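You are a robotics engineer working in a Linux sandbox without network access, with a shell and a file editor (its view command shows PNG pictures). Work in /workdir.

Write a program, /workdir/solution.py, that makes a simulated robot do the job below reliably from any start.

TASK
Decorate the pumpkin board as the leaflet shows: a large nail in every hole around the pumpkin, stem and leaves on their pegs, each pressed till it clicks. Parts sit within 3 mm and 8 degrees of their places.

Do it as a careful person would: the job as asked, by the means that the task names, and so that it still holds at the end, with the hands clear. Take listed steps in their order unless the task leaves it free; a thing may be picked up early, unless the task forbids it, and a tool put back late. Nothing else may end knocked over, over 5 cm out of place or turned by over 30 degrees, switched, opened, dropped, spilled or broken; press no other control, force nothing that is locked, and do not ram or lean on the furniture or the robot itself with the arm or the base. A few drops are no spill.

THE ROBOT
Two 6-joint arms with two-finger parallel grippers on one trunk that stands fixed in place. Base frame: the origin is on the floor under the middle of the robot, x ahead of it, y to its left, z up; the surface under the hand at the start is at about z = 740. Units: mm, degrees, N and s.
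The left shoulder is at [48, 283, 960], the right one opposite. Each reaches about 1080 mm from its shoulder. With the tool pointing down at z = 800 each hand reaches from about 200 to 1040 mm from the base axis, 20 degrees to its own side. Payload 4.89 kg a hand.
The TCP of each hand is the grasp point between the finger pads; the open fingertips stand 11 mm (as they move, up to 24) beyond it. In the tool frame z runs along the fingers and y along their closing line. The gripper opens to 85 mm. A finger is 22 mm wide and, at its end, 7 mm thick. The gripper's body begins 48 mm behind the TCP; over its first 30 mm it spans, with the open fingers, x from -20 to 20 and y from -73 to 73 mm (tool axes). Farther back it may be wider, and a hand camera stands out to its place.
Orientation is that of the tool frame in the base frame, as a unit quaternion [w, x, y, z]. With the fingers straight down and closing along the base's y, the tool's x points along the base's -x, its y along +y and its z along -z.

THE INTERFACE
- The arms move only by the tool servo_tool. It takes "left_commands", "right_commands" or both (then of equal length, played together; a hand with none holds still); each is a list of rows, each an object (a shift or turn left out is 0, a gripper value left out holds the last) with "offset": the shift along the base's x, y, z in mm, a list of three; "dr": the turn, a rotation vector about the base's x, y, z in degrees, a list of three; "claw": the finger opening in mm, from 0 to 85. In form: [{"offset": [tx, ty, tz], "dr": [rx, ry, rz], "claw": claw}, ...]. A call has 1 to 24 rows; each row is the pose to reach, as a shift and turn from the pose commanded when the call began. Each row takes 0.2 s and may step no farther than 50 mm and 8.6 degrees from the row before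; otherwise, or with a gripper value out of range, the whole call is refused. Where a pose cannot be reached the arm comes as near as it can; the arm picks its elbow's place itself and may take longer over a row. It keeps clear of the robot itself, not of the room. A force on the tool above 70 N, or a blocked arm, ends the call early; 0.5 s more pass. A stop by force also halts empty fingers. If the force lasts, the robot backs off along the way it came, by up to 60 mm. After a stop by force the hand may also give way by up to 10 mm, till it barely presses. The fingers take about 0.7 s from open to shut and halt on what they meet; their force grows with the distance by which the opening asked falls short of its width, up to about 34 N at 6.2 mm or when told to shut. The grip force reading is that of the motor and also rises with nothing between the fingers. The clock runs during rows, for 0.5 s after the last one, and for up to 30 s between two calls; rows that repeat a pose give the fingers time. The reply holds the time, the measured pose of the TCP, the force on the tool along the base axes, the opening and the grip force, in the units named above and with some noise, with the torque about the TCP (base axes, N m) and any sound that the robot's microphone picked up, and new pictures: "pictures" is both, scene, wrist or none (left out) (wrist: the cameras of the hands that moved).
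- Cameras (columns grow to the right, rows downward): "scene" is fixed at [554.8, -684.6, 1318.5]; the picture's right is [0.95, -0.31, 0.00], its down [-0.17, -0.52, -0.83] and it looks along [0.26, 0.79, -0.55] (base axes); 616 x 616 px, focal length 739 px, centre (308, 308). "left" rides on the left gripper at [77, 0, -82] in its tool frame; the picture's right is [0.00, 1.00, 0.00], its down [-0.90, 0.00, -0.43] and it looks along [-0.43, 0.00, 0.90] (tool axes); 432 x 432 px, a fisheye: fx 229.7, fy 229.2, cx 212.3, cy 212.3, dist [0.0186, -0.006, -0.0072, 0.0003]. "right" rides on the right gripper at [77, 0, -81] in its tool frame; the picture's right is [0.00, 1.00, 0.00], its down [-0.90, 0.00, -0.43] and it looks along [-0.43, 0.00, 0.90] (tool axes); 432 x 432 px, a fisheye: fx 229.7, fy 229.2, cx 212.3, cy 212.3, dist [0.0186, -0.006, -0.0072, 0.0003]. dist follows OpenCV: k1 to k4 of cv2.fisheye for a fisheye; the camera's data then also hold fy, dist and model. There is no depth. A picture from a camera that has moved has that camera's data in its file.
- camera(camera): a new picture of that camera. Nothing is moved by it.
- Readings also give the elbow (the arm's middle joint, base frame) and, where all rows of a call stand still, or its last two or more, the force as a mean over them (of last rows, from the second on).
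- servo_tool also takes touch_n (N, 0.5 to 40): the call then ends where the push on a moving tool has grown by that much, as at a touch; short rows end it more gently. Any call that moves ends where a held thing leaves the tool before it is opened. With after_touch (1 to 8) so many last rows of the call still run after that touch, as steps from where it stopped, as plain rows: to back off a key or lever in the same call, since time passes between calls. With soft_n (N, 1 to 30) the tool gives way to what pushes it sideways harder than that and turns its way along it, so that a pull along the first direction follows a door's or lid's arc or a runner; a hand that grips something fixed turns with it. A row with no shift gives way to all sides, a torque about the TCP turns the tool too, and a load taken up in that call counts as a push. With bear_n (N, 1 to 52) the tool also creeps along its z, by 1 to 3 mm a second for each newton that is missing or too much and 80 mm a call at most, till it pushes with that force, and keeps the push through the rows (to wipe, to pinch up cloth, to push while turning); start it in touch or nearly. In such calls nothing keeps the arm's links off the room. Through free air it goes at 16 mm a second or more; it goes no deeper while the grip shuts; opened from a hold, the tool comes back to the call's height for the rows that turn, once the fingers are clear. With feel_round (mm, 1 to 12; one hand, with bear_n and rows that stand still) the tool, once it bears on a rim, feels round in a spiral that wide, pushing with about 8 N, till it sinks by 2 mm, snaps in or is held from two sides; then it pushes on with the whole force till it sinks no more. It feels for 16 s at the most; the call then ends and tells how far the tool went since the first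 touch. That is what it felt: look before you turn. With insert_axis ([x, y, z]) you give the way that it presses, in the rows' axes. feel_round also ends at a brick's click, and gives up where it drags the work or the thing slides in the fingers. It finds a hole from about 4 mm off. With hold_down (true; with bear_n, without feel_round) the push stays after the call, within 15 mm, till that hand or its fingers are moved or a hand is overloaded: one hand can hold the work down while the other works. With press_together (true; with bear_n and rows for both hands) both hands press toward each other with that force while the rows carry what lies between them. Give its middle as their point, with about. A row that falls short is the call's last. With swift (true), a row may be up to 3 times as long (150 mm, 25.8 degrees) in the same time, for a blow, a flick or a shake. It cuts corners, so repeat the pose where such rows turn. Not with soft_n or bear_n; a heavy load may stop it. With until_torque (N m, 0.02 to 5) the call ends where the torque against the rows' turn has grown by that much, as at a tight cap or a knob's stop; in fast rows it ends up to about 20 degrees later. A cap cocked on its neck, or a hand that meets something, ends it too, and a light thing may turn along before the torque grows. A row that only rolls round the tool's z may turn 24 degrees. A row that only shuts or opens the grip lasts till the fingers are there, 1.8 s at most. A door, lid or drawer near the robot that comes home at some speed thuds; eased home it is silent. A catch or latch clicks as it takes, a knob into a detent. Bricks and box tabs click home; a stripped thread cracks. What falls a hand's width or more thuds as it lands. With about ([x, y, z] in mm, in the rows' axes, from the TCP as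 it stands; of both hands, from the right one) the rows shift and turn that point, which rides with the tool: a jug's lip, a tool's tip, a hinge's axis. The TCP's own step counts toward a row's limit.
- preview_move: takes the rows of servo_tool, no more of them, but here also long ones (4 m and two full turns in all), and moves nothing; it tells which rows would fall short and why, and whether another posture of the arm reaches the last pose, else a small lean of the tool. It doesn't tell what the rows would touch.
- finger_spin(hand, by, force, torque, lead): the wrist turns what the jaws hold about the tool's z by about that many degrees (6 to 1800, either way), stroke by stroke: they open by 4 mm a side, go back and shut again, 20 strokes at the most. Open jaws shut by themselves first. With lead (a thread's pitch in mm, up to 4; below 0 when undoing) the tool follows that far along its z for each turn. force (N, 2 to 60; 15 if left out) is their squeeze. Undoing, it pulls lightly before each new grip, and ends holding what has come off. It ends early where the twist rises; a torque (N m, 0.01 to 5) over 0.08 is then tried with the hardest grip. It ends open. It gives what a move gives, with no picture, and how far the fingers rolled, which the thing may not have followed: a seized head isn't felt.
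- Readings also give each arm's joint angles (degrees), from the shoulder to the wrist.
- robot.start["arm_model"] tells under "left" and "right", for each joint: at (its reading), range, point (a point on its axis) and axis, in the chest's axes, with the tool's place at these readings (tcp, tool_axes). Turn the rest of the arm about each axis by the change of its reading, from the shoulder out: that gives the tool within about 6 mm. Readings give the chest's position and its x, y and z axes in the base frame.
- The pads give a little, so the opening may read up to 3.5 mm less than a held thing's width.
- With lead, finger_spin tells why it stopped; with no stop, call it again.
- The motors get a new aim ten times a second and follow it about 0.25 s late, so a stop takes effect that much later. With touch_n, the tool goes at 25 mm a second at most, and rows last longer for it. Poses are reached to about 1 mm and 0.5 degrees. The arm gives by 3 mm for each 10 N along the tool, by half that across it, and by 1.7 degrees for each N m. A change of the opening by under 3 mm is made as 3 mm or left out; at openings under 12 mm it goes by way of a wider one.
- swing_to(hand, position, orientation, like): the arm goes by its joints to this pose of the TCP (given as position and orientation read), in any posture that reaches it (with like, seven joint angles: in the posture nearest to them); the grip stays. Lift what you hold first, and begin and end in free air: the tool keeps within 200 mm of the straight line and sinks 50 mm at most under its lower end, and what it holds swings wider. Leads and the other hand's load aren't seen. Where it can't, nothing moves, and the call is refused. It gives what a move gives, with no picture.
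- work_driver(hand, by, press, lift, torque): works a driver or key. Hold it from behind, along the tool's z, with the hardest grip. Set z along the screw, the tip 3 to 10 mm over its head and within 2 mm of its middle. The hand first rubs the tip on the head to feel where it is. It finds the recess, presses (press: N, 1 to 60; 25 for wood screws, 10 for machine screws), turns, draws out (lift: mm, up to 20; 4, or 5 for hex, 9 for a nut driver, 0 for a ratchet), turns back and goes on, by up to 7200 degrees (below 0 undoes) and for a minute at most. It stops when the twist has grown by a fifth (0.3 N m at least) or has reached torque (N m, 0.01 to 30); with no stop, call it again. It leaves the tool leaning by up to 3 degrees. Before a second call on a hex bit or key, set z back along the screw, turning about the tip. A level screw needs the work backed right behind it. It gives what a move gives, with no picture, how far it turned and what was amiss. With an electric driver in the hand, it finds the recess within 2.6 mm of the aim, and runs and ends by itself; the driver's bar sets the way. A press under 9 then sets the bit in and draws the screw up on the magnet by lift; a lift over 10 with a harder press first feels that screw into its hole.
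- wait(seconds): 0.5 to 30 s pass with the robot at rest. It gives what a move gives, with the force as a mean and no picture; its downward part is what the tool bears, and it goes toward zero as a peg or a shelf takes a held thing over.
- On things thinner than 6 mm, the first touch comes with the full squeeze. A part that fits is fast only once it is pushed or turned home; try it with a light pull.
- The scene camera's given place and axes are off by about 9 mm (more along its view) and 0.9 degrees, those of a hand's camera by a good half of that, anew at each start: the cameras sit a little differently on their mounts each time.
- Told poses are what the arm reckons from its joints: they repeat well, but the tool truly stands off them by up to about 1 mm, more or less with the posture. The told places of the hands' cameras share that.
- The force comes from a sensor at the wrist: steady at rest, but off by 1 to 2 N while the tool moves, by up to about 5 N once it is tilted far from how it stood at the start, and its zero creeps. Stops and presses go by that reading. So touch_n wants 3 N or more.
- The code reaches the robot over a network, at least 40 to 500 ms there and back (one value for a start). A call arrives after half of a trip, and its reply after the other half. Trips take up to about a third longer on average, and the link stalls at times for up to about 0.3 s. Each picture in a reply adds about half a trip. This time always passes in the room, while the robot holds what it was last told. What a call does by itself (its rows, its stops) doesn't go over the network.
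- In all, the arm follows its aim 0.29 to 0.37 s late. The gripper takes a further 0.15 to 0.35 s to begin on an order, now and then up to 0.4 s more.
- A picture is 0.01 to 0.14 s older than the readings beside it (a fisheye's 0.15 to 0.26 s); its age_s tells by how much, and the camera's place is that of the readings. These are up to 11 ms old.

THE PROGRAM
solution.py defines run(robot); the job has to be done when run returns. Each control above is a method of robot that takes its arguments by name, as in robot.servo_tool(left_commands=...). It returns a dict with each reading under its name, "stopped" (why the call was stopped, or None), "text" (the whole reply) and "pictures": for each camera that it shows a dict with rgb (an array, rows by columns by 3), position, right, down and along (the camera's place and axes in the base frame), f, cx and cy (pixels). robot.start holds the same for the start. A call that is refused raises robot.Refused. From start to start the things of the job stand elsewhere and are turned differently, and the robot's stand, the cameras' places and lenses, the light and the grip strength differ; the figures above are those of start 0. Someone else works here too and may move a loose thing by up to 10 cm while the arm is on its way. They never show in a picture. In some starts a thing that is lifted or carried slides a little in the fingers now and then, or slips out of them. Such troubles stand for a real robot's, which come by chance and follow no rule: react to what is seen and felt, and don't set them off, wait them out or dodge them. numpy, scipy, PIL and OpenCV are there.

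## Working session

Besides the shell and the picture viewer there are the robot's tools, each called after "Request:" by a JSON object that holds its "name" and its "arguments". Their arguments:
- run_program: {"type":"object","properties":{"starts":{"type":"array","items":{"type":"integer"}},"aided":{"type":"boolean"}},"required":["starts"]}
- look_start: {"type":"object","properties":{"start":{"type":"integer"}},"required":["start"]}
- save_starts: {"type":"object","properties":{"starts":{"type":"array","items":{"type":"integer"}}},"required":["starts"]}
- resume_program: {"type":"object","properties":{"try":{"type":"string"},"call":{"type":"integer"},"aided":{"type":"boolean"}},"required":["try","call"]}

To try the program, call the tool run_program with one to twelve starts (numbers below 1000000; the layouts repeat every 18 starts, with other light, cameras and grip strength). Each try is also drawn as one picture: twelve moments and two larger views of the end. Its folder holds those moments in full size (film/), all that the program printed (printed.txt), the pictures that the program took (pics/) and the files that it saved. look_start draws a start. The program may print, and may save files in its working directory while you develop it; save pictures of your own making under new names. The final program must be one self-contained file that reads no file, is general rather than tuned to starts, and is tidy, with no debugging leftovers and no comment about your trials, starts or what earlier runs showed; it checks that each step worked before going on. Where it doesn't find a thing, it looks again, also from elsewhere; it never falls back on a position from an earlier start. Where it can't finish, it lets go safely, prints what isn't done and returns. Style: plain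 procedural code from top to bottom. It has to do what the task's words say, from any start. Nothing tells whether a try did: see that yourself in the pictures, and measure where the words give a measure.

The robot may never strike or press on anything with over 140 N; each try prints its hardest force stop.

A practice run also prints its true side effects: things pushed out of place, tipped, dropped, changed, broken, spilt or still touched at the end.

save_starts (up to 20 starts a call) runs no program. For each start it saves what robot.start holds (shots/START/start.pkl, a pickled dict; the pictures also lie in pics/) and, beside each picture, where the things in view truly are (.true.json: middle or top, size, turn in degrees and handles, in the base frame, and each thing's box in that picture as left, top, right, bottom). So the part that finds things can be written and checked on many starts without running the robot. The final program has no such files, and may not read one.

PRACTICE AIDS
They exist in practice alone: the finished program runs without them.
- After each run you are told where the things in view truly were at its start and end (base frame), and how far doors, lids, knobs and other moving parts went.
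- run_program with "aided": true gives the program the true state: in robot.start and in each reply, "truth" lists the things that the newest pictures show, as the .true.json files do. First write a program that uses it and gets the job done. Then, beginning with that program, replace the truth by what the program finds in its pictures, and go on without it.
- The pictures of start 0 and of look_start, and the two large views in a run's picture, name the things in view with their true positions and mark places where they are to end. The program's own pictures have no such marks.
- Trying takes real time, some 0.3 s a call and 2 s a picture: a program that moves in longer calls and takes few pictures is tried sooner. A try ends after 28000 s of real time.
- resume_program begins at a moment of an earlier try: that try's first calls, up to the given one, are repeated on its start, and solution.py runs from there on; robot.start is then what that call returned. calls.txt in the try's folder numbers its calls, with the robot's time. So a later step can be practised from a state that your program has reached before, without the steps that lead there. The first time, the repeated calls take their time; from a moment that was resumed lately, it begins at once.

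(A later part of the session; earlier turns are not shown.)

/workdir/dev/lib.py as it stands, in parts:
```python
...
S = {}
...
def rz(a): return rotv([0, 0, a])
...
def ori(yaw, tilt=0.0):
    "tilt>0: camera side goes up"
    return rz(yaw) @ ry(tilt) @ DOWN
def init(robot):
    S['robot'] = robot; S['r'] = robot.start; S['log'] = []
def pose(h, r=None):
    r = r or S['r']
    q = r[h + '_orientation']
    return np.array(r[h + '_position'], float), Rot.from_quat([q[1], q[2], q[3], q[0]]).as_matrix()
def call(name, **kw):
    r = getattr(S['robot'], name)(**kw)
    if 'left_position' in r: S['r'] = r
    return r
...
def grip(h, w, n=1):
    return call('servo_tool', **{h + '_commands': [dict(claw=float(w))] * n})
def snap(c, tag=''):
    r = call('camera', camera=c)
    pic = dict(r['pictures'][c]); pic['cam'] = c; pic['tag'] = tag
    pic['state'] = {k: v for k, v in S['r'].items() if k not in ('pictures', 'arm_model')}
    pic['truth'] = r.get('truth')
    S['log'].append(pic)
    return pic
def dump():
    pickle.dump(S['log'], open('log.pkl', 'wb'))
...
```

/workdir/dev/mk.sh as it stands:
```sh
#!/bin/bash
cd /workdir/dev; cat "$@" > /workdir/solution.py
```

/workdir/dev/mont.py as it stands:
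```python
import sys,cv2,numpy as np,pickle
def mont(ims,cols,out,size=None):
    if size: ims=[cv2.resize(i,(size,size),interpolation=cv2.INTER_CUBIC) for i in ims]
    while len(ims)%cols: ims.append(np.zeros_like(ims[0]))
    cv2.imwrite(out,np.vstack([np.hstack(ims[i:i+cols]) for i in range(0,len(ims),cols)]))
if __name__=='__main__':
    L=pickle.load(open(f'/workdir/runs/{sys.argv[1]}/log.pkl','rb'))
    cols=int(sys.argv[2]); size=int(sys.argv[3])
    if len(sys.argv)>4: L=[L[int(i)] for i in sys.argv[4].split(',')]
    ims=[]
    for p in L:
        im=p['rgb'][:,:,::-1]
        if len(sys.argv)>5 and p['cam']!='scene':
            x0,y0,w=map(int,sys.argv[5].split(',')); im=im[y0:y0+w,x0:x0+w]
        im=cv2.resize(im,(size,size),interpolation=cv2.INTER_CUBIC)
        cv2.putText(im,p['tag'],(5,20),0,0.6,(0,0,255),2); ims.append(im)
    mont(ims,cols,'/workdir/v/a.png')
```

```bash
cd /workdir; cut -c1-120 runs/005_start7/printed.txt | head -14; python3 dev/mont.py 005_start7 3 600 2,3,4 130,140,160
```

```text
touch0 t 8.3 [ 540.2 -129.5  764.3] F [0.4, 0.2, 0.7] M [-0.03, 0.05, 0.0] open 0.0 30.4 ["right joints allow a turn abo
touch8 t 13.1 [ 539.8 -130.6  764.7] F [-0.2, -0.5, 0.0] M [0.07, -0.03, 0.0] open 8.0 0.0 ["right joints allow a turn a
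touch14 t 18.2 [ 539.7 -129.9  764.7] F [0.1, -0.5, 0.9] M [0.08, 0.0, -0.01] open 14.0 0.0 ["right joints allow a turn 
touch25 t 23.2 [ 540.5 -129.5  764.4] F [0.3, 0.3, 0.4] M [-0.03, 0.04, 0.0] open 24.8 0.1 ["right joints allow a turn a
touch40 t 28.4 [ 539.2 -130.4  763.1] F [0.1, 0.4, 0.6] M [-0.06, -0.02, 0.01] open 40.0 0.0 ["right joints allow a turn
touch60 t 34.4 [ 540.8 -130.2  759.7] F [0.3, 0.2, 0.8] M [-0.04, 0.03, 0.01] open 60.1 0.1 ["right joints allow a turn 
tilt25 t 43.3 [ 540.5 -130.4  766.8] F [-0.3, 1.3, 1.8] M [-0.12, -0.11, 0.06] open 0.0 30.4 ["right joints allow a turn
corner z [ 540.35 -130.34  740.4 ]
tilt-25 t 52.1 [ 540.  -129.8  766.6] F [-0.4, -0.7, 0.3] M [0.07, -0.13, 0.07] open 0.0 30.0 ["right joints allow a tur
corner z [ 540.15 -129.7   740.2 ]
tilt50 t 61.7 [ 551.8 -130.2  764.2] F [-0.2, 0.9, 3.3] M [-0.01, -0.27, 0.08] open 0.0 29.9 ["right joints allow a turn
corner z [ 540.42 -130.2   740.38]
head grip t 74.7 [580.5 -50.7 764.9] F [0.4, -0.3, 0.5] M [0.04, 0.05, 0.01] open 10.4 38.3 ["right joints allow a turn 
lifted t 77.2 [581.1 -50.5 806. ] F [-0.1, -0.2, -0.4] M [0.04, -0.01, 0.0] open 10.4 38.8 ["right joints allow a turn a
```

View /workdir/v/a.png

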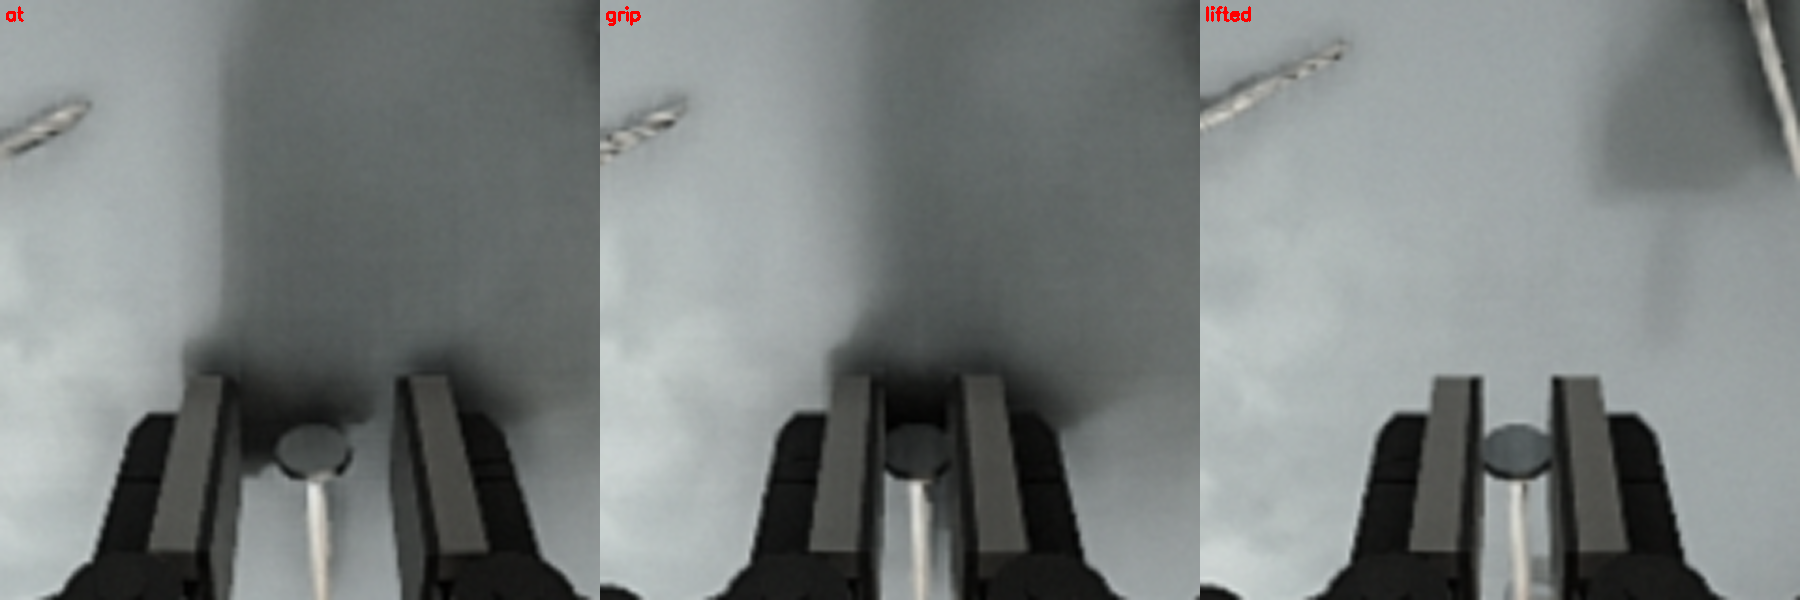

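```bash
cd /workdir/dev; cat > kin.py <<'EOF'
def joints(h, p, R):
    "elbow stretch (mm), wrist bend and wrist roll (deg), heading of arm"
    s = 1 if h == 'left' else -1
    z = R[:, 2]
    w = np.asarray(p, float) - 241.8 * z - [60, 420 * s, 960]
    r = np.hypot(w[0], w[1])
    phi = np.arctan2(w[1], w[0]) + s * np.arcsin(min(1, 134 / r))
    u = np.array([np.cos(phi), np.sin(phi), 0]); v = np.array([-u[1], u[0], 0])
    b = np.cross(z, v); b /= np.linalg.norm(b)
    k = w - 100 * b
    roll = np.degrees(np.arctan2(R[:, 0] @ np.cross(z, -b), -R[:, 0] @ b))
    return np.hypot(k @ u, k[2]), np.degrees(np.arcsin(z @ v)), roll, np.degrees(phi)
def angles(h):
    p, R = pose(h)
    yaw = np.degrees(np.arctan2(-R[0, 1], R[1, 1]))
    phi = joints(h, p, R)[3]
    yaw = (yaw - phi + 180) % 360 - 180 + phi
    z = rz(-yaw) @ R[:, 2]
    return yaw, np.degrees(np.arctan2(-z[0], -z[2]))
CMD = {}
def cmd(h):
    if h not in CMD: CMD[h] = (pose(h)[0], *angles(h))
    return CMD[h]
def go(h, p, yaw=None, tilt=None, claw=None, step=40.0, hold=0, point=(0, 0, 0), **kw):
    p0, y0, t0 = cmd(h)
    yaw = y0 if yaw is None else yaw; tilt = t0 if tilt is None else tilt
    point = np.array(point, float); a = p0 + ori(y0, t0) @ point; p = np.array(p, float)
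    n = max(1, int(np.ceil(max(np.linalg.norm(p - a) / step, np.hypot(yaw - y0, tilt - t0) / 8))))
    way = []
    for f in list(np.arange(1, n + 1) / n) + [1] * hold:
        y, t = y0 + f * (yaw - y0), t0 + f * (tilt - t0)
        way.append((a + f * (p - a) - ori(y, t) @ point, y, t))
    for i in range(0, len(way), 24):
        p0, y0, t0 = cmd(h); R0 = ori(y0, t0)
        rows = [dict(offset=(q - p0).tolist(), dr=Rot.from_matrix(ori(y, t) @ R0.T).as_rotvec(degrees=True).tolist()) for q, y, t in way[i:i + 24]]
        if claw is not None:
            for x in rows: x['claw'] = float(claw)
        r = call('servo_tool', **{h + '_commands': rows}, **kw)
        CMD[h] = way[i:i + 24][-1]
        if r['stopped'] or 'stopped in row' in r['text'] or 'out of reach' in r['text']:
            CMD[h] = (pose(h)[0], *CMD[h][1:]); return r
    return r
def show(h, tag=''):
    r = S['r']; p, R = pose(h)
    snd = [l[:230] for l in r['text'].split('\n') if not l.startswith(('left_', 'right_', 'chest', 'time')) and 'joints allow' not in l]
    e = Rot.from_matrix(R @ ori(*cmd(h)[1:]).T).as_rotvec(degrees=True)
    print(tag, r['time'], p, 'e', p - cmd(h)[0], e, 'F', r[h + '_wrist_force'], 'o', r[h + '_opening'], r[h + '_gripper_force'], *snd)
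EOF
cat > t.py <<'EOF'
exec(open('lib.py').read()); exec(open('kin.py').read())
L=pickle.load(open('../runs/004_start7/log.pkl','rb'))
for i in (0,3,5,8,10,18,24,26,29,39):
    p=L[i]; h=p['cam']; j=joints(h,*pose(h,p['state']))
    print(h,p['state'][h+'_joint angles'],np.array(j),np.degrees(np.arccos((j[0]**2-425**2-392.2**2)/(2*425*392.2))))
EOF
python3 t.py
cat > e4.py <<'EOF'
def run(robot):
    init(robot); h='right'
    go(h,[560,-60,800],0,0,claw=20); show(h,'arrive')
    for k in range(3): call('wait',seconds=0.5); show(h,'wait')
    for d in (.2,.2,.2,.2,-.2,-.2,-.2,-.2,1,-1):
        go(h,cmd(h)[0]+[d,0,0],hold=1); show(h,'dx%.1f'%d)
    hd=np.array([589.8,18.5,745.5]); n=rz(-42)@[1,0,0]
    g=np.array([-6.5,0,20.0])
    go(h,hd+[0,0,50],138,50,point=g); show(h,'above')
    go(h,hd+[0,0,1.0],point=g,hold=2,step=15); show(h,'at'); snap(h,'at')
    grip(h,0); show(h,'grip'); snap(h,'grip')
    go(h,hd+[0,0,70],point=g,hold=1); show(h,'lifted'); snap(h,'lifted')
    go(h,[715.8,11.0,758+38+5],25,-34,point=g,hold=2); show(h,'over'); snap(h,'over')
    go('left',[700,130,830],-90,-40); snap('left','side'); snap('scene')
    dump()
EOF
./mk.sh lib.py kin.py e4.py
```

```text
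right [21.4, 55.1, 0.0, 43.9, 99.0, 90.0, 21.3] [757.95   0.    21.31  21.42] 43.943240738589566
right [23.5, 54.1, 0.0, 51.9, 106.1, 90.1, -76.6] [734.61  -0.15 -76.6   23.54] 52.00714198895816
right [15.6, 42.0, 0.0, 80.2, 140.5, 72.7, -41.7] [625.71  17.29 -41.71  15.6 ] 80.14314362959882
right [10.2, 44.9, 0.0, 80.6, 134.5, 66.7, 112.1] [623.34  23.3  112.07  10.23] 80.65945126919146
right [17.3, 53.7, 0.0, 64.8, 137.6, 96.0, 16.6] [690.3   -6.02  16.65  17.32] 64.77710404841373
right [7.4, 80.4, 0.0, 5.7, 79.1, 89.1, 7.3] [816.2    0.91   7.24   7.41] 5.686872815292814
left [20.2, 50.0, 0.0, 59.5, 109.5, 90.1, -79.9] [709.83   0.16  79.9  -20.24] 59.45621987749256
left [11.7, 39.4, 0.0, 84.7, 141.4, 71.6, -45.5] [604.16 -18.43  45.48 -11.69] 84.73952199991429
left [6.2, 42.9, 0.0, 83.8, 133.7, 66.0, 107.6] [ 608.42  -23.94 -107.67   -6.22] 83.84801810903996
left [4.2, 81.9, 0.0, 2.4, 73.5, 89.4, 4.0] [816.56  -0.66  -3.95  -4.24] 4.528002982143931
```

Request:
{"name": "run_program", "arguments": {"starts": [7]}}

```text
start 7: the program ran to its end; ended at 47 s after 26 calls; force stops 0; side effects: sg nail9 is still touched; picture: runs/006_start7/film.png
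truly, at the start (base frame, mm): drilled pumpkin board middle [810.0, 25.0, 753.0], turned -90.0 degrees; large nail middle [605.0, 84.0, 743.0], turned -6.0 degrees; large nail middle [899.0, 293.0, 743.0], turned -29.0 degrees; large nail middle [961.0, 232.0, 743.0], turned 89.0 degrees; large nail middle [817.0, 180.0, 743.0], turned -118.0 degrees; large nail middle [589.0, -69.0, 743.0], turned -132.0 degrees; large nail middle [603.0, 177.0, 743.0], turned 159.0 degrees; large nail middle [860.0, 356.0, 743.0], turned 108.0 degrees; large nail middle [990.0, 315.0, 743.0], turned 93.0 degrees; large nail middle [817.0, -131.0, 743.0], turned 98.0 degrees; large nail middle [604.0, 6.0, 743.0], turned -112.0 degrees; large nail middle [630.0, -118.0, 743.0], turned 66.0 degrees; large nail middle [893.0, -220.0, 743.0], turned 130.0 degrees; large nail middle [931.0, -283.0, 743.0], turned 35.0 degrees; large nail middle [523.0, -33.0, 743.0], turned 116.0 degrees; large nail middle [834.0, -265.0, 743.0], turned 45.0 degrees
truly, at the end (base frame, mm): drilled pumpkin board middle [810.0, 25.0, 753.0], turned -90.0 degrees; large nail middle [605.0, 84.0, 743.0], turned -6.0 degrees; large nail middle [899.0, 293.0, 743.0], turned -29.0 degrees; large nail middle [961.0, 232.0, 743.0], turned 89.0 degrees; large nail middle [817.0, 180.0, 743.0], turned -118.0 degrees; large nail middle [589.0, -69.0, 743.0], turned -132.0 degrees; large nail middle [603.0, 177.0, 743.0], turned 159.0 degrees; large nail middle [860.0, 356.0, 743.0], turned 108.0 degrees; large nail middle [990.0, 315.0, 743.0], turned 93.0 degrees; large nail middle [817.0, -131.0, 743.0], turned 98.0 degrees; large nail middle [716.0, 10.0, 782.0], turned -172.0 degrees; large nail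 middle [630.0, -118.0, 743.0], turned 66.0 degrees; large nail middle [893.0, -220.0, 743.0], turned 130.0 degrees; large nail middle [931.0, -283.0, 743.0], turned 35.0 degrees; large nail middle [523.0, -33.0, 743.0], turned 116.0 degrees; large nail middle [834.0, -265.0, 743.0], turned 45.0 degrees
arrive 2.8 [559.6 -59.7 800. ] e [-0.4  0.3  0. ] [0.   0.   0.11] F [-0.1, 0.6, 0.3] o 20.0 0.1
wait 4.3 [559.7 -59.8 800.2] e [-0.3  0.2  0.2] [0.23 0.   0.11] F [0.1, 0.2, 0.5] o 20.0 0.1
wait 5.8 [559.7 -59.8 800.1] e [-0.3  0.2  0.1] [0.23 0.   0.11] F [0.2, 0.3, 0.3] o 20.0 0.1
wait 7.2 [559.7 -59.8 800.1] e [-0.3  0.2  0.1] [0.23 0.   0.11] F [0.1, 0.5, 0.5] o 20.0 0.0
dx0.2 8.8 [559.7 -59.8 800.1] e [-0.5  0.2  0.1] [0.23 0.   0.11] F [0.1, 0.3, 0.4] o 20.0 0.1
dx0.2 10.3 [559.7 -59.8 800.1] e [-0.7  0.2  0.1] [0.23 0.   0.11] F [0.0, 0.4, 0.2] o 20.0 0.0
dx0.2 11.9 [560.6 -60.2 799.9] e [-0.  -0.2 -0.1] [0.23 0.   0.11] F [0.3, 0.7, 0.5] o 20.0 0.1
dx0.2 13.5 [560.5 -60.  800. ] e [-0.3  0.   0. ] [0.23 0.   0.11] F [0.2, 0.5, 0.2] o 20.0 0.1
dx-0.2 15.0 [560.5 -60.  800. ] e [-0.1  0.   0. ] [0.23 0.   0.11] F [0.3, 0.3, 0.3] o 20.0 0.1
dx-0.2 16.6 [560.5 -60.  800. ] e [0.1 0.  0. ] [0.23 0.   0.11] F [0.2, 0.1, 0.4] o 20.0 0.1
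dx-0.2 18.1 [560.5 -60.  800. ] e [0.3 0.  0. ] [0.23 0.   0.11] F [0.3, 0.5, 0.2] o 20.0 0.0
dx-0.2 19.8 [559.8 -60.5 800. ] e [-0.2 -0.5  0. ] [0.23 0.   0.11] F [0.6, 0.6, 0.5] o 20.0 0.1
dx1.0 21.3 [560.6 -60.  800. ] e [-0.4  0.   0. ] [0.23 0.   0.11] F [0.1, 0.4, 0.1] o 20.0 0.1
dx-1.0 22.8 [559.7 -60.6 799.9] e [-0.3 -0.6 -0.1] [0.23 0.   0.11] F [0.0, 0.0, 0.0] o 20.0 0.0
above 27.8 [581.6  25.8 813.3] e [ 0.08 -0.16 -0.04] [ 0.26 -0.04 -0.16] F [-2.5, -0.6, -2.0] o 20.0 0.1
at 30.1 [581.9  25.9 764.3] e [ 0.38 -0.06 -0.04] [ 0.2  -0.19 -0.18] F [-1.8, -0.8, -0.5] o 20.0 0.1
grip 32.4 [581.8  25.9 764.4] e [ 0.28 -0.06  0.06] [ 0.2  -0.19 -0.18] F [-2.4, -0.9, -1.1] o 10.4 39.0
lifted 34.9 [581.8  25.8 833.3] e [ 0.28 -0.16 -0.04] [ 0.26 -0.04 -0.16] F [-2.2, -1.1, -2.1] o 10.4 39.0
over 40.8 [700.5   3.8 813.9] e [-0.28 -0.2  -0.05] [ 0.21  0.22 -0.15] F [-0.2, -2.0, 0.6] o 10.4 38.6
```

```bash
cd /workdir; cat runs/006_start7/calls.txt | tail -8; python3 dev/mont.py 006_start7 3 600
```

```text
19 32.9 s camera
20 34.9 s servo_tool
21 35.4 s camera
22 40.8 s servo_tool
23 41.3 s camera
24 45.2 s servo_tool
25 45.7 s camera
26 46.4 s camera
```

View /workdir/v/a.png

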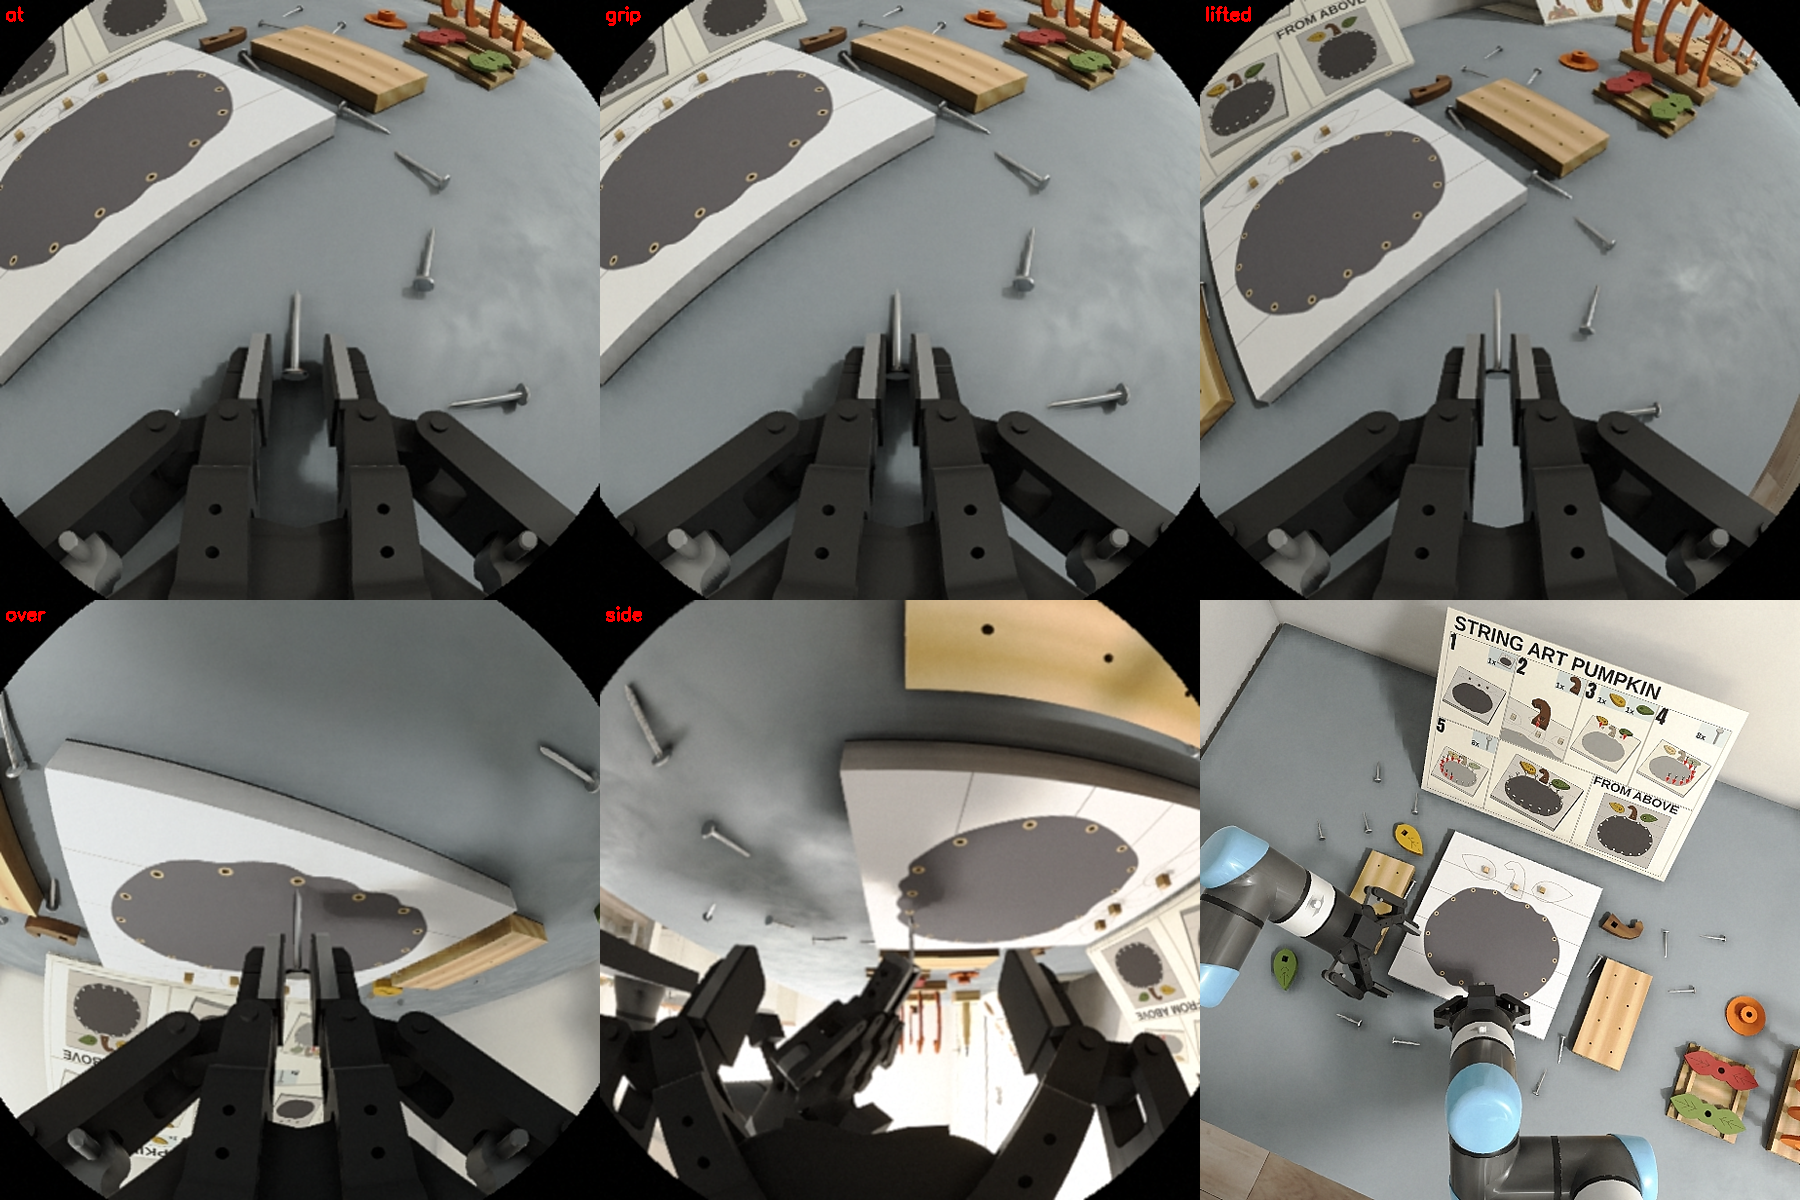

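```bash
cd /workdir/dev; cat > e5.py <<'EOF'
def run(robot):
    init(robot); h='right'
    g=np.array([-6.5,0,20.0])
    H=np.array([715.8,11.0,758+38.])
    def head(): return pose(h)[0]+pose(h)[1]@g
    go(h,H+[0,0,5],25,-34,point=g,hold=2)
    for o in [(0,0),(0,1),(0,-1),(1,0),(-1,0),(0,2),(0,-2),(2,0),(-2,0),(0,3),(3,0)]:
        oo=rz(25)@[o[0],o[1],0]
        go(h,H+oo+[0,0,4],point=g,hold=2); a=head()
        go(h,H+oo+[0,0,-7],point=g,step=0.7,touch_n=3)
        print(o,'from',rz(-25)@(a-H),'to',rz(-25)@(head()-H),S['r']['right_wrist_force'],[l[:60] for l in S['r']['text'].split('\n') if 'sound' in l or 'stopped' in l or 'heard' in l])
        snap(h,str(o)); 
        go(h,H+oo+[0,0,4],point=g,step=4)
    snap('left','side')
    dump()
EOF
./mk.sh lib.py kin.py e5.py
```

```text
(no output)
```

Request:
{"name": "resume_program", "arguments": {"try": "006_start7", "call": 24}}

```text
start 7: the program ran to its end; ended at 127 s after 46 calls; force stops 0; side effects: sg nail9 is still touched; picture: runs/007_start7/film.png
truly, at the start (base frame, mm): drilled pumpkin board middle [810.0, 25.0, 753.0], turned -90.0 degrees; large nail middle [605.0, 84.0, 743.0], turned -6.0 degrees; large nail middle [899.0, 293.0, 743.0], turned -29.0 degrees; large nail middle [961.0, 232.0, 743.0], turned 89.0 degrees; large nail middle [817.0, 180.0, 743.0], turned -118.0 degrees; large nail middle [589.0, -69.0, 743.0], turned -132.0 degrees; large nail middle [603.0, 177.0, 743.0], turned 159.0 degrees; large nail middle [860.0, 356.0, 743.0], turned 108.0 degrees; large nail middle [990.0, 315.0, 743.0], turned 93.0 degrees; large nail middle [817.0, -131.0, 743.0], turned 98.0 degrees; large nail middle [604.0, 6.0, 743.0], turned -112.0 degrees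; large nail middle [630.0, -118.0, 743.0], turned 66.0 degrees; large nail middle [893.0, -220.0, 743.0], turned 130.0 degrees; large nail middle [931.0, -283.0, 743.0], turned 35.0 degrees; large nail middle [523.0, -33.0, 743.0], turned 116.0 degrees; large nail middle [834.0, -265.0, 743.0], turned 45.0 degrees
truly, at the end (base frame, mm): drilled pumpkin board middle [810.0, 25.0, 753.0], turned -90.0 degrees; large nail middle [605.0, 84.0, 743.0], turned -6.0 degrees; large nail middle [899.0, 293.0, 743.0], turned -29.0 degrees; large nail middle [961.0, 232.0, 743.0], turned 89.0 degrees; large nail middle [817.0, 180.0, 743.0], turned -118.0 degrees; large nail middle [589.0, -69.0, 743.0], turned -132.0 degrees; large nail middle [603.0, 177.0, 743.0], turned 159.0 degrees; large nail middle [860.0, 356.0, 743.0], turned 108.0 degrees; large nail middle [990.0, 315.0, 743.0], turned 93.0 degrees; large nail middle [817.0, -131.0, 743.0], turned 98.0 degrees; large nail middle [719.0, 12.0, 781.0], turned -171.0 degrees; large nail middle [630.0, -118.0, 743.0], turned 66.0 degrees; large nail middle [893.0, -220.0, 743.0], turned 130.0 degrees; large nail middle [931.0, -283.0, 743.0], turned 35.0 degrees; large nail middle [523.0, -33.0, 743.0], turned 116.0 degrees; large nail middle [834.0, -265.0, 743.0], turned 45.0 degrees
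(0, 0) from [-0.27 -0.08  3.92] to [-0.53  0.33 -7.6 ] [-0.7, -1.8, 0.5] []
(0, 1) from [-0.26  1.32  3.84] to [ 0.18  1.03 -3.78] [0.5, -2.0, 0.1] ['stopped in row 13 (right hand): the force on the tool change']
(0, -1) from [ 0.18 -0.84  4.22] to [ 0.4  -0.13 -1.27] [0.3, 0.0, 0.3] ['stopped in row 11 (right hand): the force on the tool change']
(1, 0) from [ 0.53 -0.34  4.32] to [ 0.53 -0.09 -1.38] [0.6, -0.6, 0.4] ['stopped in row 11 (right hand): the force on the tool change']
(-1, 0) from [-0.77 -0.29  4.52] to [-0.25  0.61 -2.68] [0.4, -0.3, -0.9] ['stopped in row 12 (right hand): the force on the tool change']
(0, 2) from [0.12 1.39 5.22] to [-0.13  0.85 -5.68] [-0.5, -1.5, 0.7] []
(0, -2) from [-0.26 -2.74  5.32] to [-0.36 -2.79  1.56] [0.4, -1.6, 0.7] ['stopped in row 10 (right hand): the force on the tool change']
(2, 0) from [1.9  0.23 3.22] to [1.93 0.23 1.36] [0.1, -2.2, 0.8] ['stopped in row 8 (right hand): the force on the tool changed']
(-2, 0) from [-1.82  0.31  4.02] to [-1.64 -0.09  1.36] [0.7, -1.8, 0.7] ['stopped in row 8 (right hand): the force on the tool changed']
(0, 3) from [-0.86  3.06  4.02] to [0.11 2.95 1.46] [0.9, -1.5, 1.7] ['stopped in row 8 (right hand): the force on the tool changed']
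(3, 0) from [2.79 0.26 3.52] to [2.59 0.47 1.36] [0.3, -1.5, 1.3] ['stopped in row 8 (right hand): the force on the tool changed']
```

```bash
cd /workdir/dev; cat > e5.py <<'EOF'
def run(robot):
    init(robot); h='right'
    g=np.array([-6.5,0,20.0])
    H=np.array([715.8,11.0,758+38.])
    def head(): return pose(h)[0]+pose(h)[1]@g
    def rep(t): print(t,S['r']['time'],rz(-25)@(head()-H),S['r']['right_wrist_force'],S['r']['right_opening'],[l[:400] for l in S['r']['text'].split('\n') if not l.startswith(('left','right_','time','chest','right joints'))])
    go(h,H+[0,0,5],25,-34,point=g,hold=2)
    for o in [(2.5,0),(0,-2.5)]:
        oo=rz(25)@[o[0],o[1],0]
        go(h,H+oo+[0,0,3],point=g,hold=2); rep('pre')
        call('servo_tool',right_commands=[{}]*2,bear_n=4,feel_round=4,insert_axis=[0,0,-1]); rep('feel'); CMD.clear()
        snap(h,str(o)); snap('left','side')
        go(h,head()+[0,0,14],point=g,step=4); rep('up')
    go(h,H+[0,0,3],25,-34,point=g,hold=2)
    for z in range(-2,-30,-2):
        r=go(h,H+[0,0,z],point=g,hold=2); rep(z)
        if r['right_wrist_force'][2]>45: break
    snap(h,'deep'); snap('left','side')
    print(r.keys())
    dump()
EOF
./mk.sh lib.py kin.py e5.py
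```

```text
(no output)
```

Request:
{"name": "resume_program", "arguments": {"try": "006_start7", "call": 24}}

```text
start 7: the program ran to its end; ended at 116 s after 28 calls; force stops 0; side effects: sg nail9 is still touched; picture: runs/008_start7/film.png
truly, at the start (base frame, mm): drilled pumpkin board middle [810.0, 25.0, 753.0], turned -90.0 degrees; large nail middle [605.0, 84.0, 743.0], turned -6.0 degrees; large nail middle [899.0, 293.0, 743.0], turned -29.0 degrees; large nail middle [961.0, 232.0, 743.0], turned 89.0 degrees; large nail middle [817.0, 180.0, 743.0], turned -118.0 degrees; large nail middle [589.0, -69.0, 743.0], turned -132.0 degrees; large nail middle [603.0, 177.0, 743.0], turned 159.0 degrees; large nail middle [860.0, 356.0, 743.0], turned 108.0 degrees; large nail middle [990.0, 315.0, 743.0], turned 93.0 degrees; large nail middle [817.0, -131.0, 743.0], turned 98.0 degrees; large nail middle [604.0, 6.0, 743.0], turned -112.0 degrees; large nail middle [630.0, -118.0, 743.0], turned 66.0 degrees; large nail middle [893.0, -220.0, 743.0], turned 130.0 degrees; large nail middle [931.0, -283.0, 743.0], turned 35.0 degrees; large nail middle [523.0, -33.0, 743.0], turned 116.0 degrees; large nail middle [834.0, -265.0, 743.0], turned 45.0 degrees
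truly, at the end (base frame, mm): drilled pumpkin board middle [810.0, 25.0, 753.0], turned -90.0 degrees; large nail middle [605.0, 84.0, 743.0], turned -6.0 degrees; large nail middle [899.0, 293.0, 743.0], turned -29.0 degrees; large nail middle [961.0, 232.0, 743.0], turned 89.0 degrees; large nail middle [817.0, 180.0, 743.0], turned -118.0 degrees; large nail middle [589.0, -69.0, 743.0], turned -132.0 degrees; large nail middle [603.0, 177.0, 743.0], turned 159.0 degrees; large nail middle [860.0, 356.0, 743.0], turned 108.0 degrees; large nail middle [990.0, 315.0, 743.0], turned 93.0 degrees; large nail middle [817.0, -131.0, 743.0], turned 98.0 degrees; large nail middle [716.0, 10.0, 766.0], turned -169.0 degrees; large nail middle [630.0, -118.0, 743.0], turned 66.0 degrees; large nail middle [893.0, -220.0, 743.0], turned 130.0 degrees; large nail middle [931.0, -283.0, 743.0], turned 35.0 degrees; large nail middle [523.0, -33.0, 743.0], turned 116.0 degrees; large nail middle [834.0, -265.0, 743.0], turned 45.0 degrees
pre 48.8 [ 3.05 -0.17  2.93] [0.0, -2.1, 0.7] 10.4 []
feel 66.7 [ 3.57  0.28 -2.11] [-0.5, 0.2, 3.1] 10.4 ['the right tool went since the first touch: [0.3, 0.6, -3.6]']
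up 70.0 [ 3.19 -1.02 10.26] [0.4, -1.3, -0.4] 10.4 []
pre 71.7 [-0.45 -3.62  1.86] [0.1, -0.8, 0.2] 10.4 []
feel 85.2 [  0.75   0.71 -14.21] [0.1, -1.6, 2.0] 10.4 ['the right tool went since the first touch: [-0.6, 4.1, -12.3]', 'stopped in row 2 (right hand): it sank and bears again, or is held from two sides; the commanded pose is now the measured one']
up 88.6 [ 0.84  0.54 -0.69] [0.0, -1.8, -0.5] 10.4 []
-2 92.1 [ 0.54  0.12 -2.37] [-0.3, -1.7, 0.1] 10.4 []
-4 93.8 [ 0.62  0.3  -4.37] [-0.1, -1.9, 0.1] 10.4 []
-6 95.5 [ 0.79  0.35 -5.73] [0.4, -1.0, 1.3] 10.4 []
-8 97.2 [ 1.23  0.59 -7.73] [1.0, -0.5, 1.1] 10.4 []
-10 99.0 [  0.79   0.35 -10.23] [1.0, -1.6, 0.7] 10.4 []
-12 100.8 [  0.66   0.39 -12.17] [0.5, -1.7, 0.9] 10.4 []
-14 102.5 [  0.59   0.22 -13.66] [1.0, -1.6, 2.0] 10.4 []
-16 104.3 [  0.68   0.55 -14.19] [0.7, -1.7, 4.6] 10.4 []
-18 106.0 [  0.56   0.46 -14.47] [0.0, -2.0, 8.5] 10.4 []
-20 107.8 [  0.39   0.45 -14.7 ] [-0.4, -2.2, 12.1] 10.4 []
-22 109.5 [  0.15   0.6  -15.76] [-2.4, -2.7, 12.3] 10.4 ['heard: snap']
-24 111.3 [  0.19   0.69 -15.86] [-4.5, -4.1, 16.0] 10.4 []
-26 113.0 [  0.17   0.63 -16.01] [-2.3, -3.3, 19.3] 10.4 []
-28 114.8 [  0.68   0.57 -17.85] [-3.4, -4.0, 20.5] 10.4 []
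dict_keys(['stopped', 'text', 'time', 'left_position', 'left_orientation', 'left_wrist_force', 'left_mean force', 'left_moment', 'left_opening', 'left_gripper_force', 'left_joint angles', 'left_elbow', 'right_position', 'right_orientation', 'right_wrist_force', 'right_mean force', 'right_moment', 'right_opening', 'right_gripper_force', 'right_joint angles', 'right_elbow', "right joints allow a turn about the tool's z of", 'chest position', 'chest axes', 'pictures'])
```

```bash
cd /workdir; python3 dev/mont.py 008_start7 3 600 0,2,4,1,3,5 150,180,130
```

```text
(no output)
```

View /workdir/v/a.png

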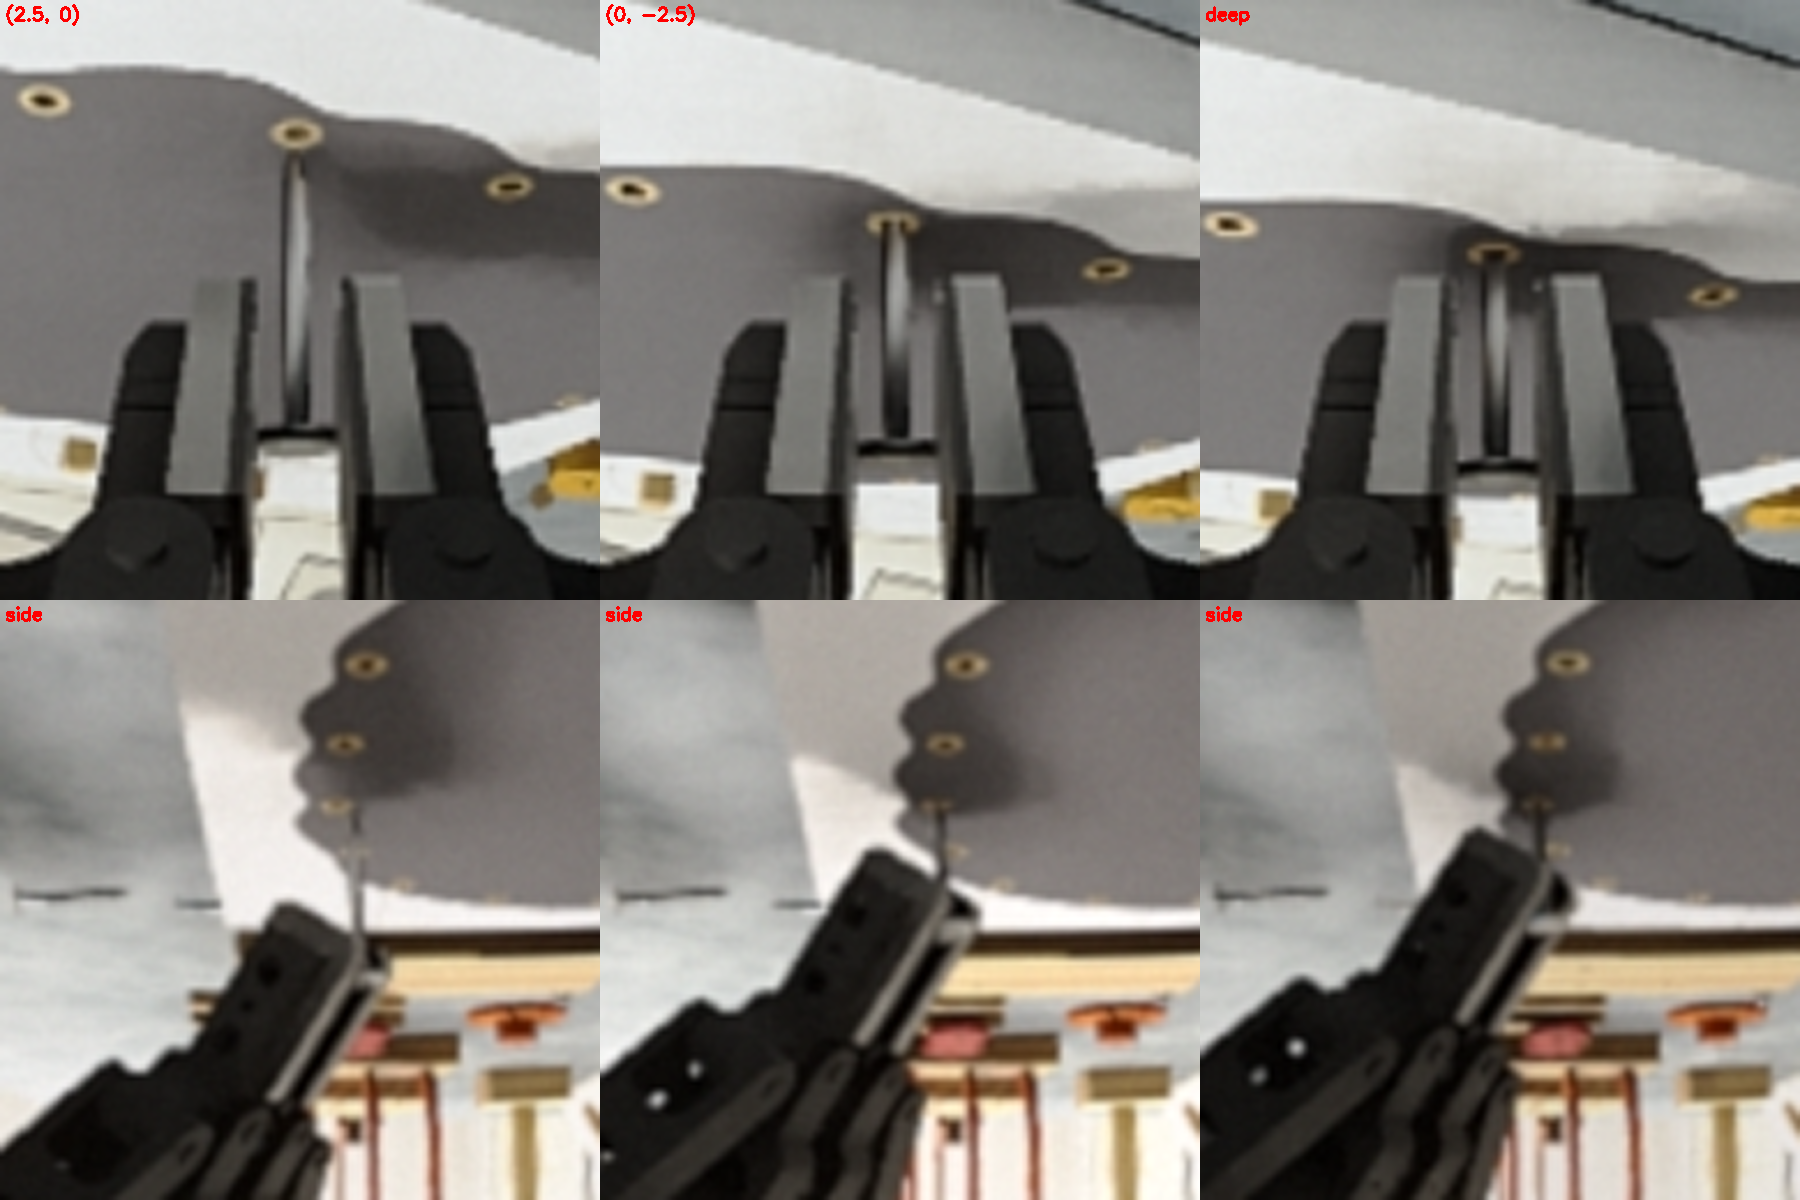

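```bash
cd /workdir/dev; cat > e6.py <<'EOF'
def run(robot):
    init(robot)
    def rep(h,t,g,H): print(t,S['r']['time'],pose(h)[0]+pose(h)[1]@g-H,S['r'][h+'_wrist_force'],S['r'][h+'_opening'],[l[:300] for l in S['r']['text'].split('\n') if not l.startswith(('left_','right_','time','chest','right joints','left joints'))])
    # name hand hole yaw_part peg grip_local yaw_local tilt opening
    for name,h,hole,py,peg,gl,yl,tilt,w in [('stem','right',(889.9,-135.6),164.6-360,(883.4,25.5),(0,8),90,-15,36),
            ('yellow','left',(903.8,225.65),72.5,(892.3,78.4),(-7,1.2),-9.5,-15,46),
            ('green','left',(647.5,304.35),-168,(895.4,-14.6),(7,1.6),13.2,-25,46)]:
        p0=cmd(h)
        R=ori(py+yl,tilt); P=np.r_[hole,0]+rz(py)@[gl[0],gl[1],0]
        P[2]=741+11*abs(np.sin(np.radians(tilt)))
        tcp=P-R@[0,0,24.4]; g=R.T@(np.r_[hole,740]-tcp)
        print(name,np.array(joints(h,tcp,R)))
        if name=='green': py+=0
        go(h,tcp+[0,0,80],py+yl,tilt,claw=w); go(h,tcp,hold=1,step=25); snap(h,'at'); grip(h,0); rep(h,'grip',g,np.r_[hole,740]); snap(h,'grip')
        go(h,tcp+[0,0,70]); H=np.r_[peg,758]
        go(h,H+[0,0,50],-90+yl,point=g); go(h,H+[0,0,13],point=g,hold=2,step=20); rep(h,'over',g,H); snap(h,'over')
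        go(h,H+[0,0,0],point=g,step=0.7,touch_n=3); rep(h,'touch',g,H); snap(h,'touch')
        call('servo_tool',**{h+'_commands':[{}]*2},bear_n=15,feel_round=3,insert_axis=[0,0,-1]); rep(h,'feel',g,H); CMD[h]=(pose(h)[0],*angles(h)); snap(h,'feel')
        grip(h,w); go(h,pose(h)[0]+[0,0,40]); snap(h,'after'); go(h,pose(h)[0]+[0,0,60]); go(h,*p0)
    dump()
EOF
./mk.sh lib.py kin.py e6.py
```

```text
(no output)
```

Request:
{"name": "run_program", "arguments": {"starts": [7]}}

```text
start 7: the program ran to its end; ended at 145 s after 54 calls; force stops 0; side effects: none; picture: runs/009_start7/film.png
truly, at the start (base frame, mm): drilled pumpkin board middle [810.0, 25.0, 753.0], turned -90.0 degrees; large nail middle [605.0, 84.0, 743.0], turned -6.0 degrees; large nail middle [899.0, 293.0, 743.0], turned -29.0 degrees; large nail middle [961.0, 232.0, 743.0], turned 89.0 degrees; large nail middle [817.0, 180.0, 743.0], turned -118.0 degrees; large nail middle [589.0, -69.0, 743.0], turned -132.0 degrees; large nail middle [603.0, 177.0, 743.0], turned 159.0 degrees; large nail middle [860.0, 356.0, 743.0], turned 108.0 degrees; large nail middle [990.0, 315.0, 743.0], turned 93.0 degrees; large nail middle [817.0, -131.0, 743.0], turned 98.0 degrees; large nail middle [604.0, 6.0, 743.0], turned -112.0 degrees; large nail middle [630.0, -118.0, 743.0], turned 66.0 degrees; large nail middle [893.0, -220.0, 743.0], turned 130.0 degrees; large nail middle [931.0, -283.0, 743.0], turned 35.0 degrees; large nail middle [523.0, -33.0, 743.0], turned 116.0 degrees; large nail middle [834.0, -265.0, 743.0], turned 45.0 degrees
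truly, at the end (base frame, mm): drilled pumpkin board middle [804.0, 19.0, 753.0], turned -91.0 degrees; large nail middle [605.0, 84.0, 743.0], turned -6.0 degrees; large nail middle [899.0, 293.0, 743.0], turned -29.0 degrees; large nail middle [961.0, 232.0, 743.0], turned 89.0 degrees; large nail middle [817.0, 180.0, 743.0], turned -118.0 degrees; large nail middle [589.0, -69.0, 743.0], turned -132.0 degrees; large nail middle [603.0, 177.0, 743.0], turned 159.0 degrees; large nail middle [860.0, 356.0, 743.0], turned 108.0 degrees; large nail middle [990.0, 315.0, 743.0], turned 93.0 degrees; large nail middle [817.0, -131.0, 743.0], turned 98.0 degrees; large nail middle [604.0, 6.0, 743.0], turned -112.0 degrees; large nail middle [630.0, -118.0, 743.0], turned 66.0 degrees; large nail middle [893.0, -220.0, 743.0], turned 130.0 degrees; large nail middle [931.0, -283.0, 743.0], turned 35.0 degrees; large nail middle [523.0, -33.0, 743.0], turned 116.0 degrees; large nail middle [834.0, -265.0, 743.0], turned 45.0 degrees
stem [805.75 -13.08 119.89  13.63]
grip 8.5 [0.09 0.13 0.19] [-1.0, 0.9, 0.1] 24.8 []
over 16.7 [-0.02 -0.25 12.99] [-0.6, -1.0, 0.2] 24.8 []
touch 22.5 [ 0.08 -0.35  1.49] [0.0, -0.4, 1.4] 24.8 ["stopped in row 19 (right hand): the force on the tool changed by as much as was asked; the commanded pose now lies on the row's line, as far along as the tool got"]
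feel 36.9 [-2.25 -8.26 -0.92] [3.7, -5.8, 9.0] 23.7 ['the right tool went since the first touch: [-2.5, -8.1, -2.1]']
yellow [741.09  14.24 -71.28  -8.88]
grip 54.8 [-0.06 -0.35 -0.25] [-0.3, -0.8, 1.2] 34.0 []
over 64.3 [-0.28  0.27 13.19] [0.2, 0.9, 0.5] 34.0 []
touch 67.9 [-0.48  0.27  9.29] [0.9, 1.0, 1.5] 34.0 ["stopped in row 10 (left hand): the force on the tool changed by as much as was asked; the commanded pose now lies on the row's line, as far along as the tool got"]
feel 84.4 [-3.86 -2.99 -1.15] [0.4, -0.2, 2.2] 34.0 ['the left tool went since the first touch: [-2.7, -3.1, -10.2]', 'heard: snap', 'stopped in row 2 (left hand): it sank and bears again, or is held from two sides; the commanded pose is now the measured one']
green [585.51  -8.25 161.87   5.34]
grip 104.7 [-0.16 -0.02 -0.56] [-0.4, 1.4, 1.0] 34.0 []
over 112.3 [ 0.03  0.   12.73] [1.2, 0.1, 0.7] 34.0 []
touch 116.2 [-0.1   0.37  8.54] [1.3, 0.3, 1.0] 34.0 ["stopped in row 11 (left hand): the force on the tool changed by as much as was asked; the commanded pose now lies on the row's line, as far along as the tool got"]
feel 134.6 [2.73 2.7  8.15] [-4.6, 1.3, 8.7] 34.0 ['the left tool went since the first touch: [2.9, 2.6, -0.4]']
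```

```bash
cd /workdir; python3 dev/mont.py 009_start7 4 450 1,2,3,5,7,8,9,11,13,14,15,17 90,110,250
```

```text
(no output)
```

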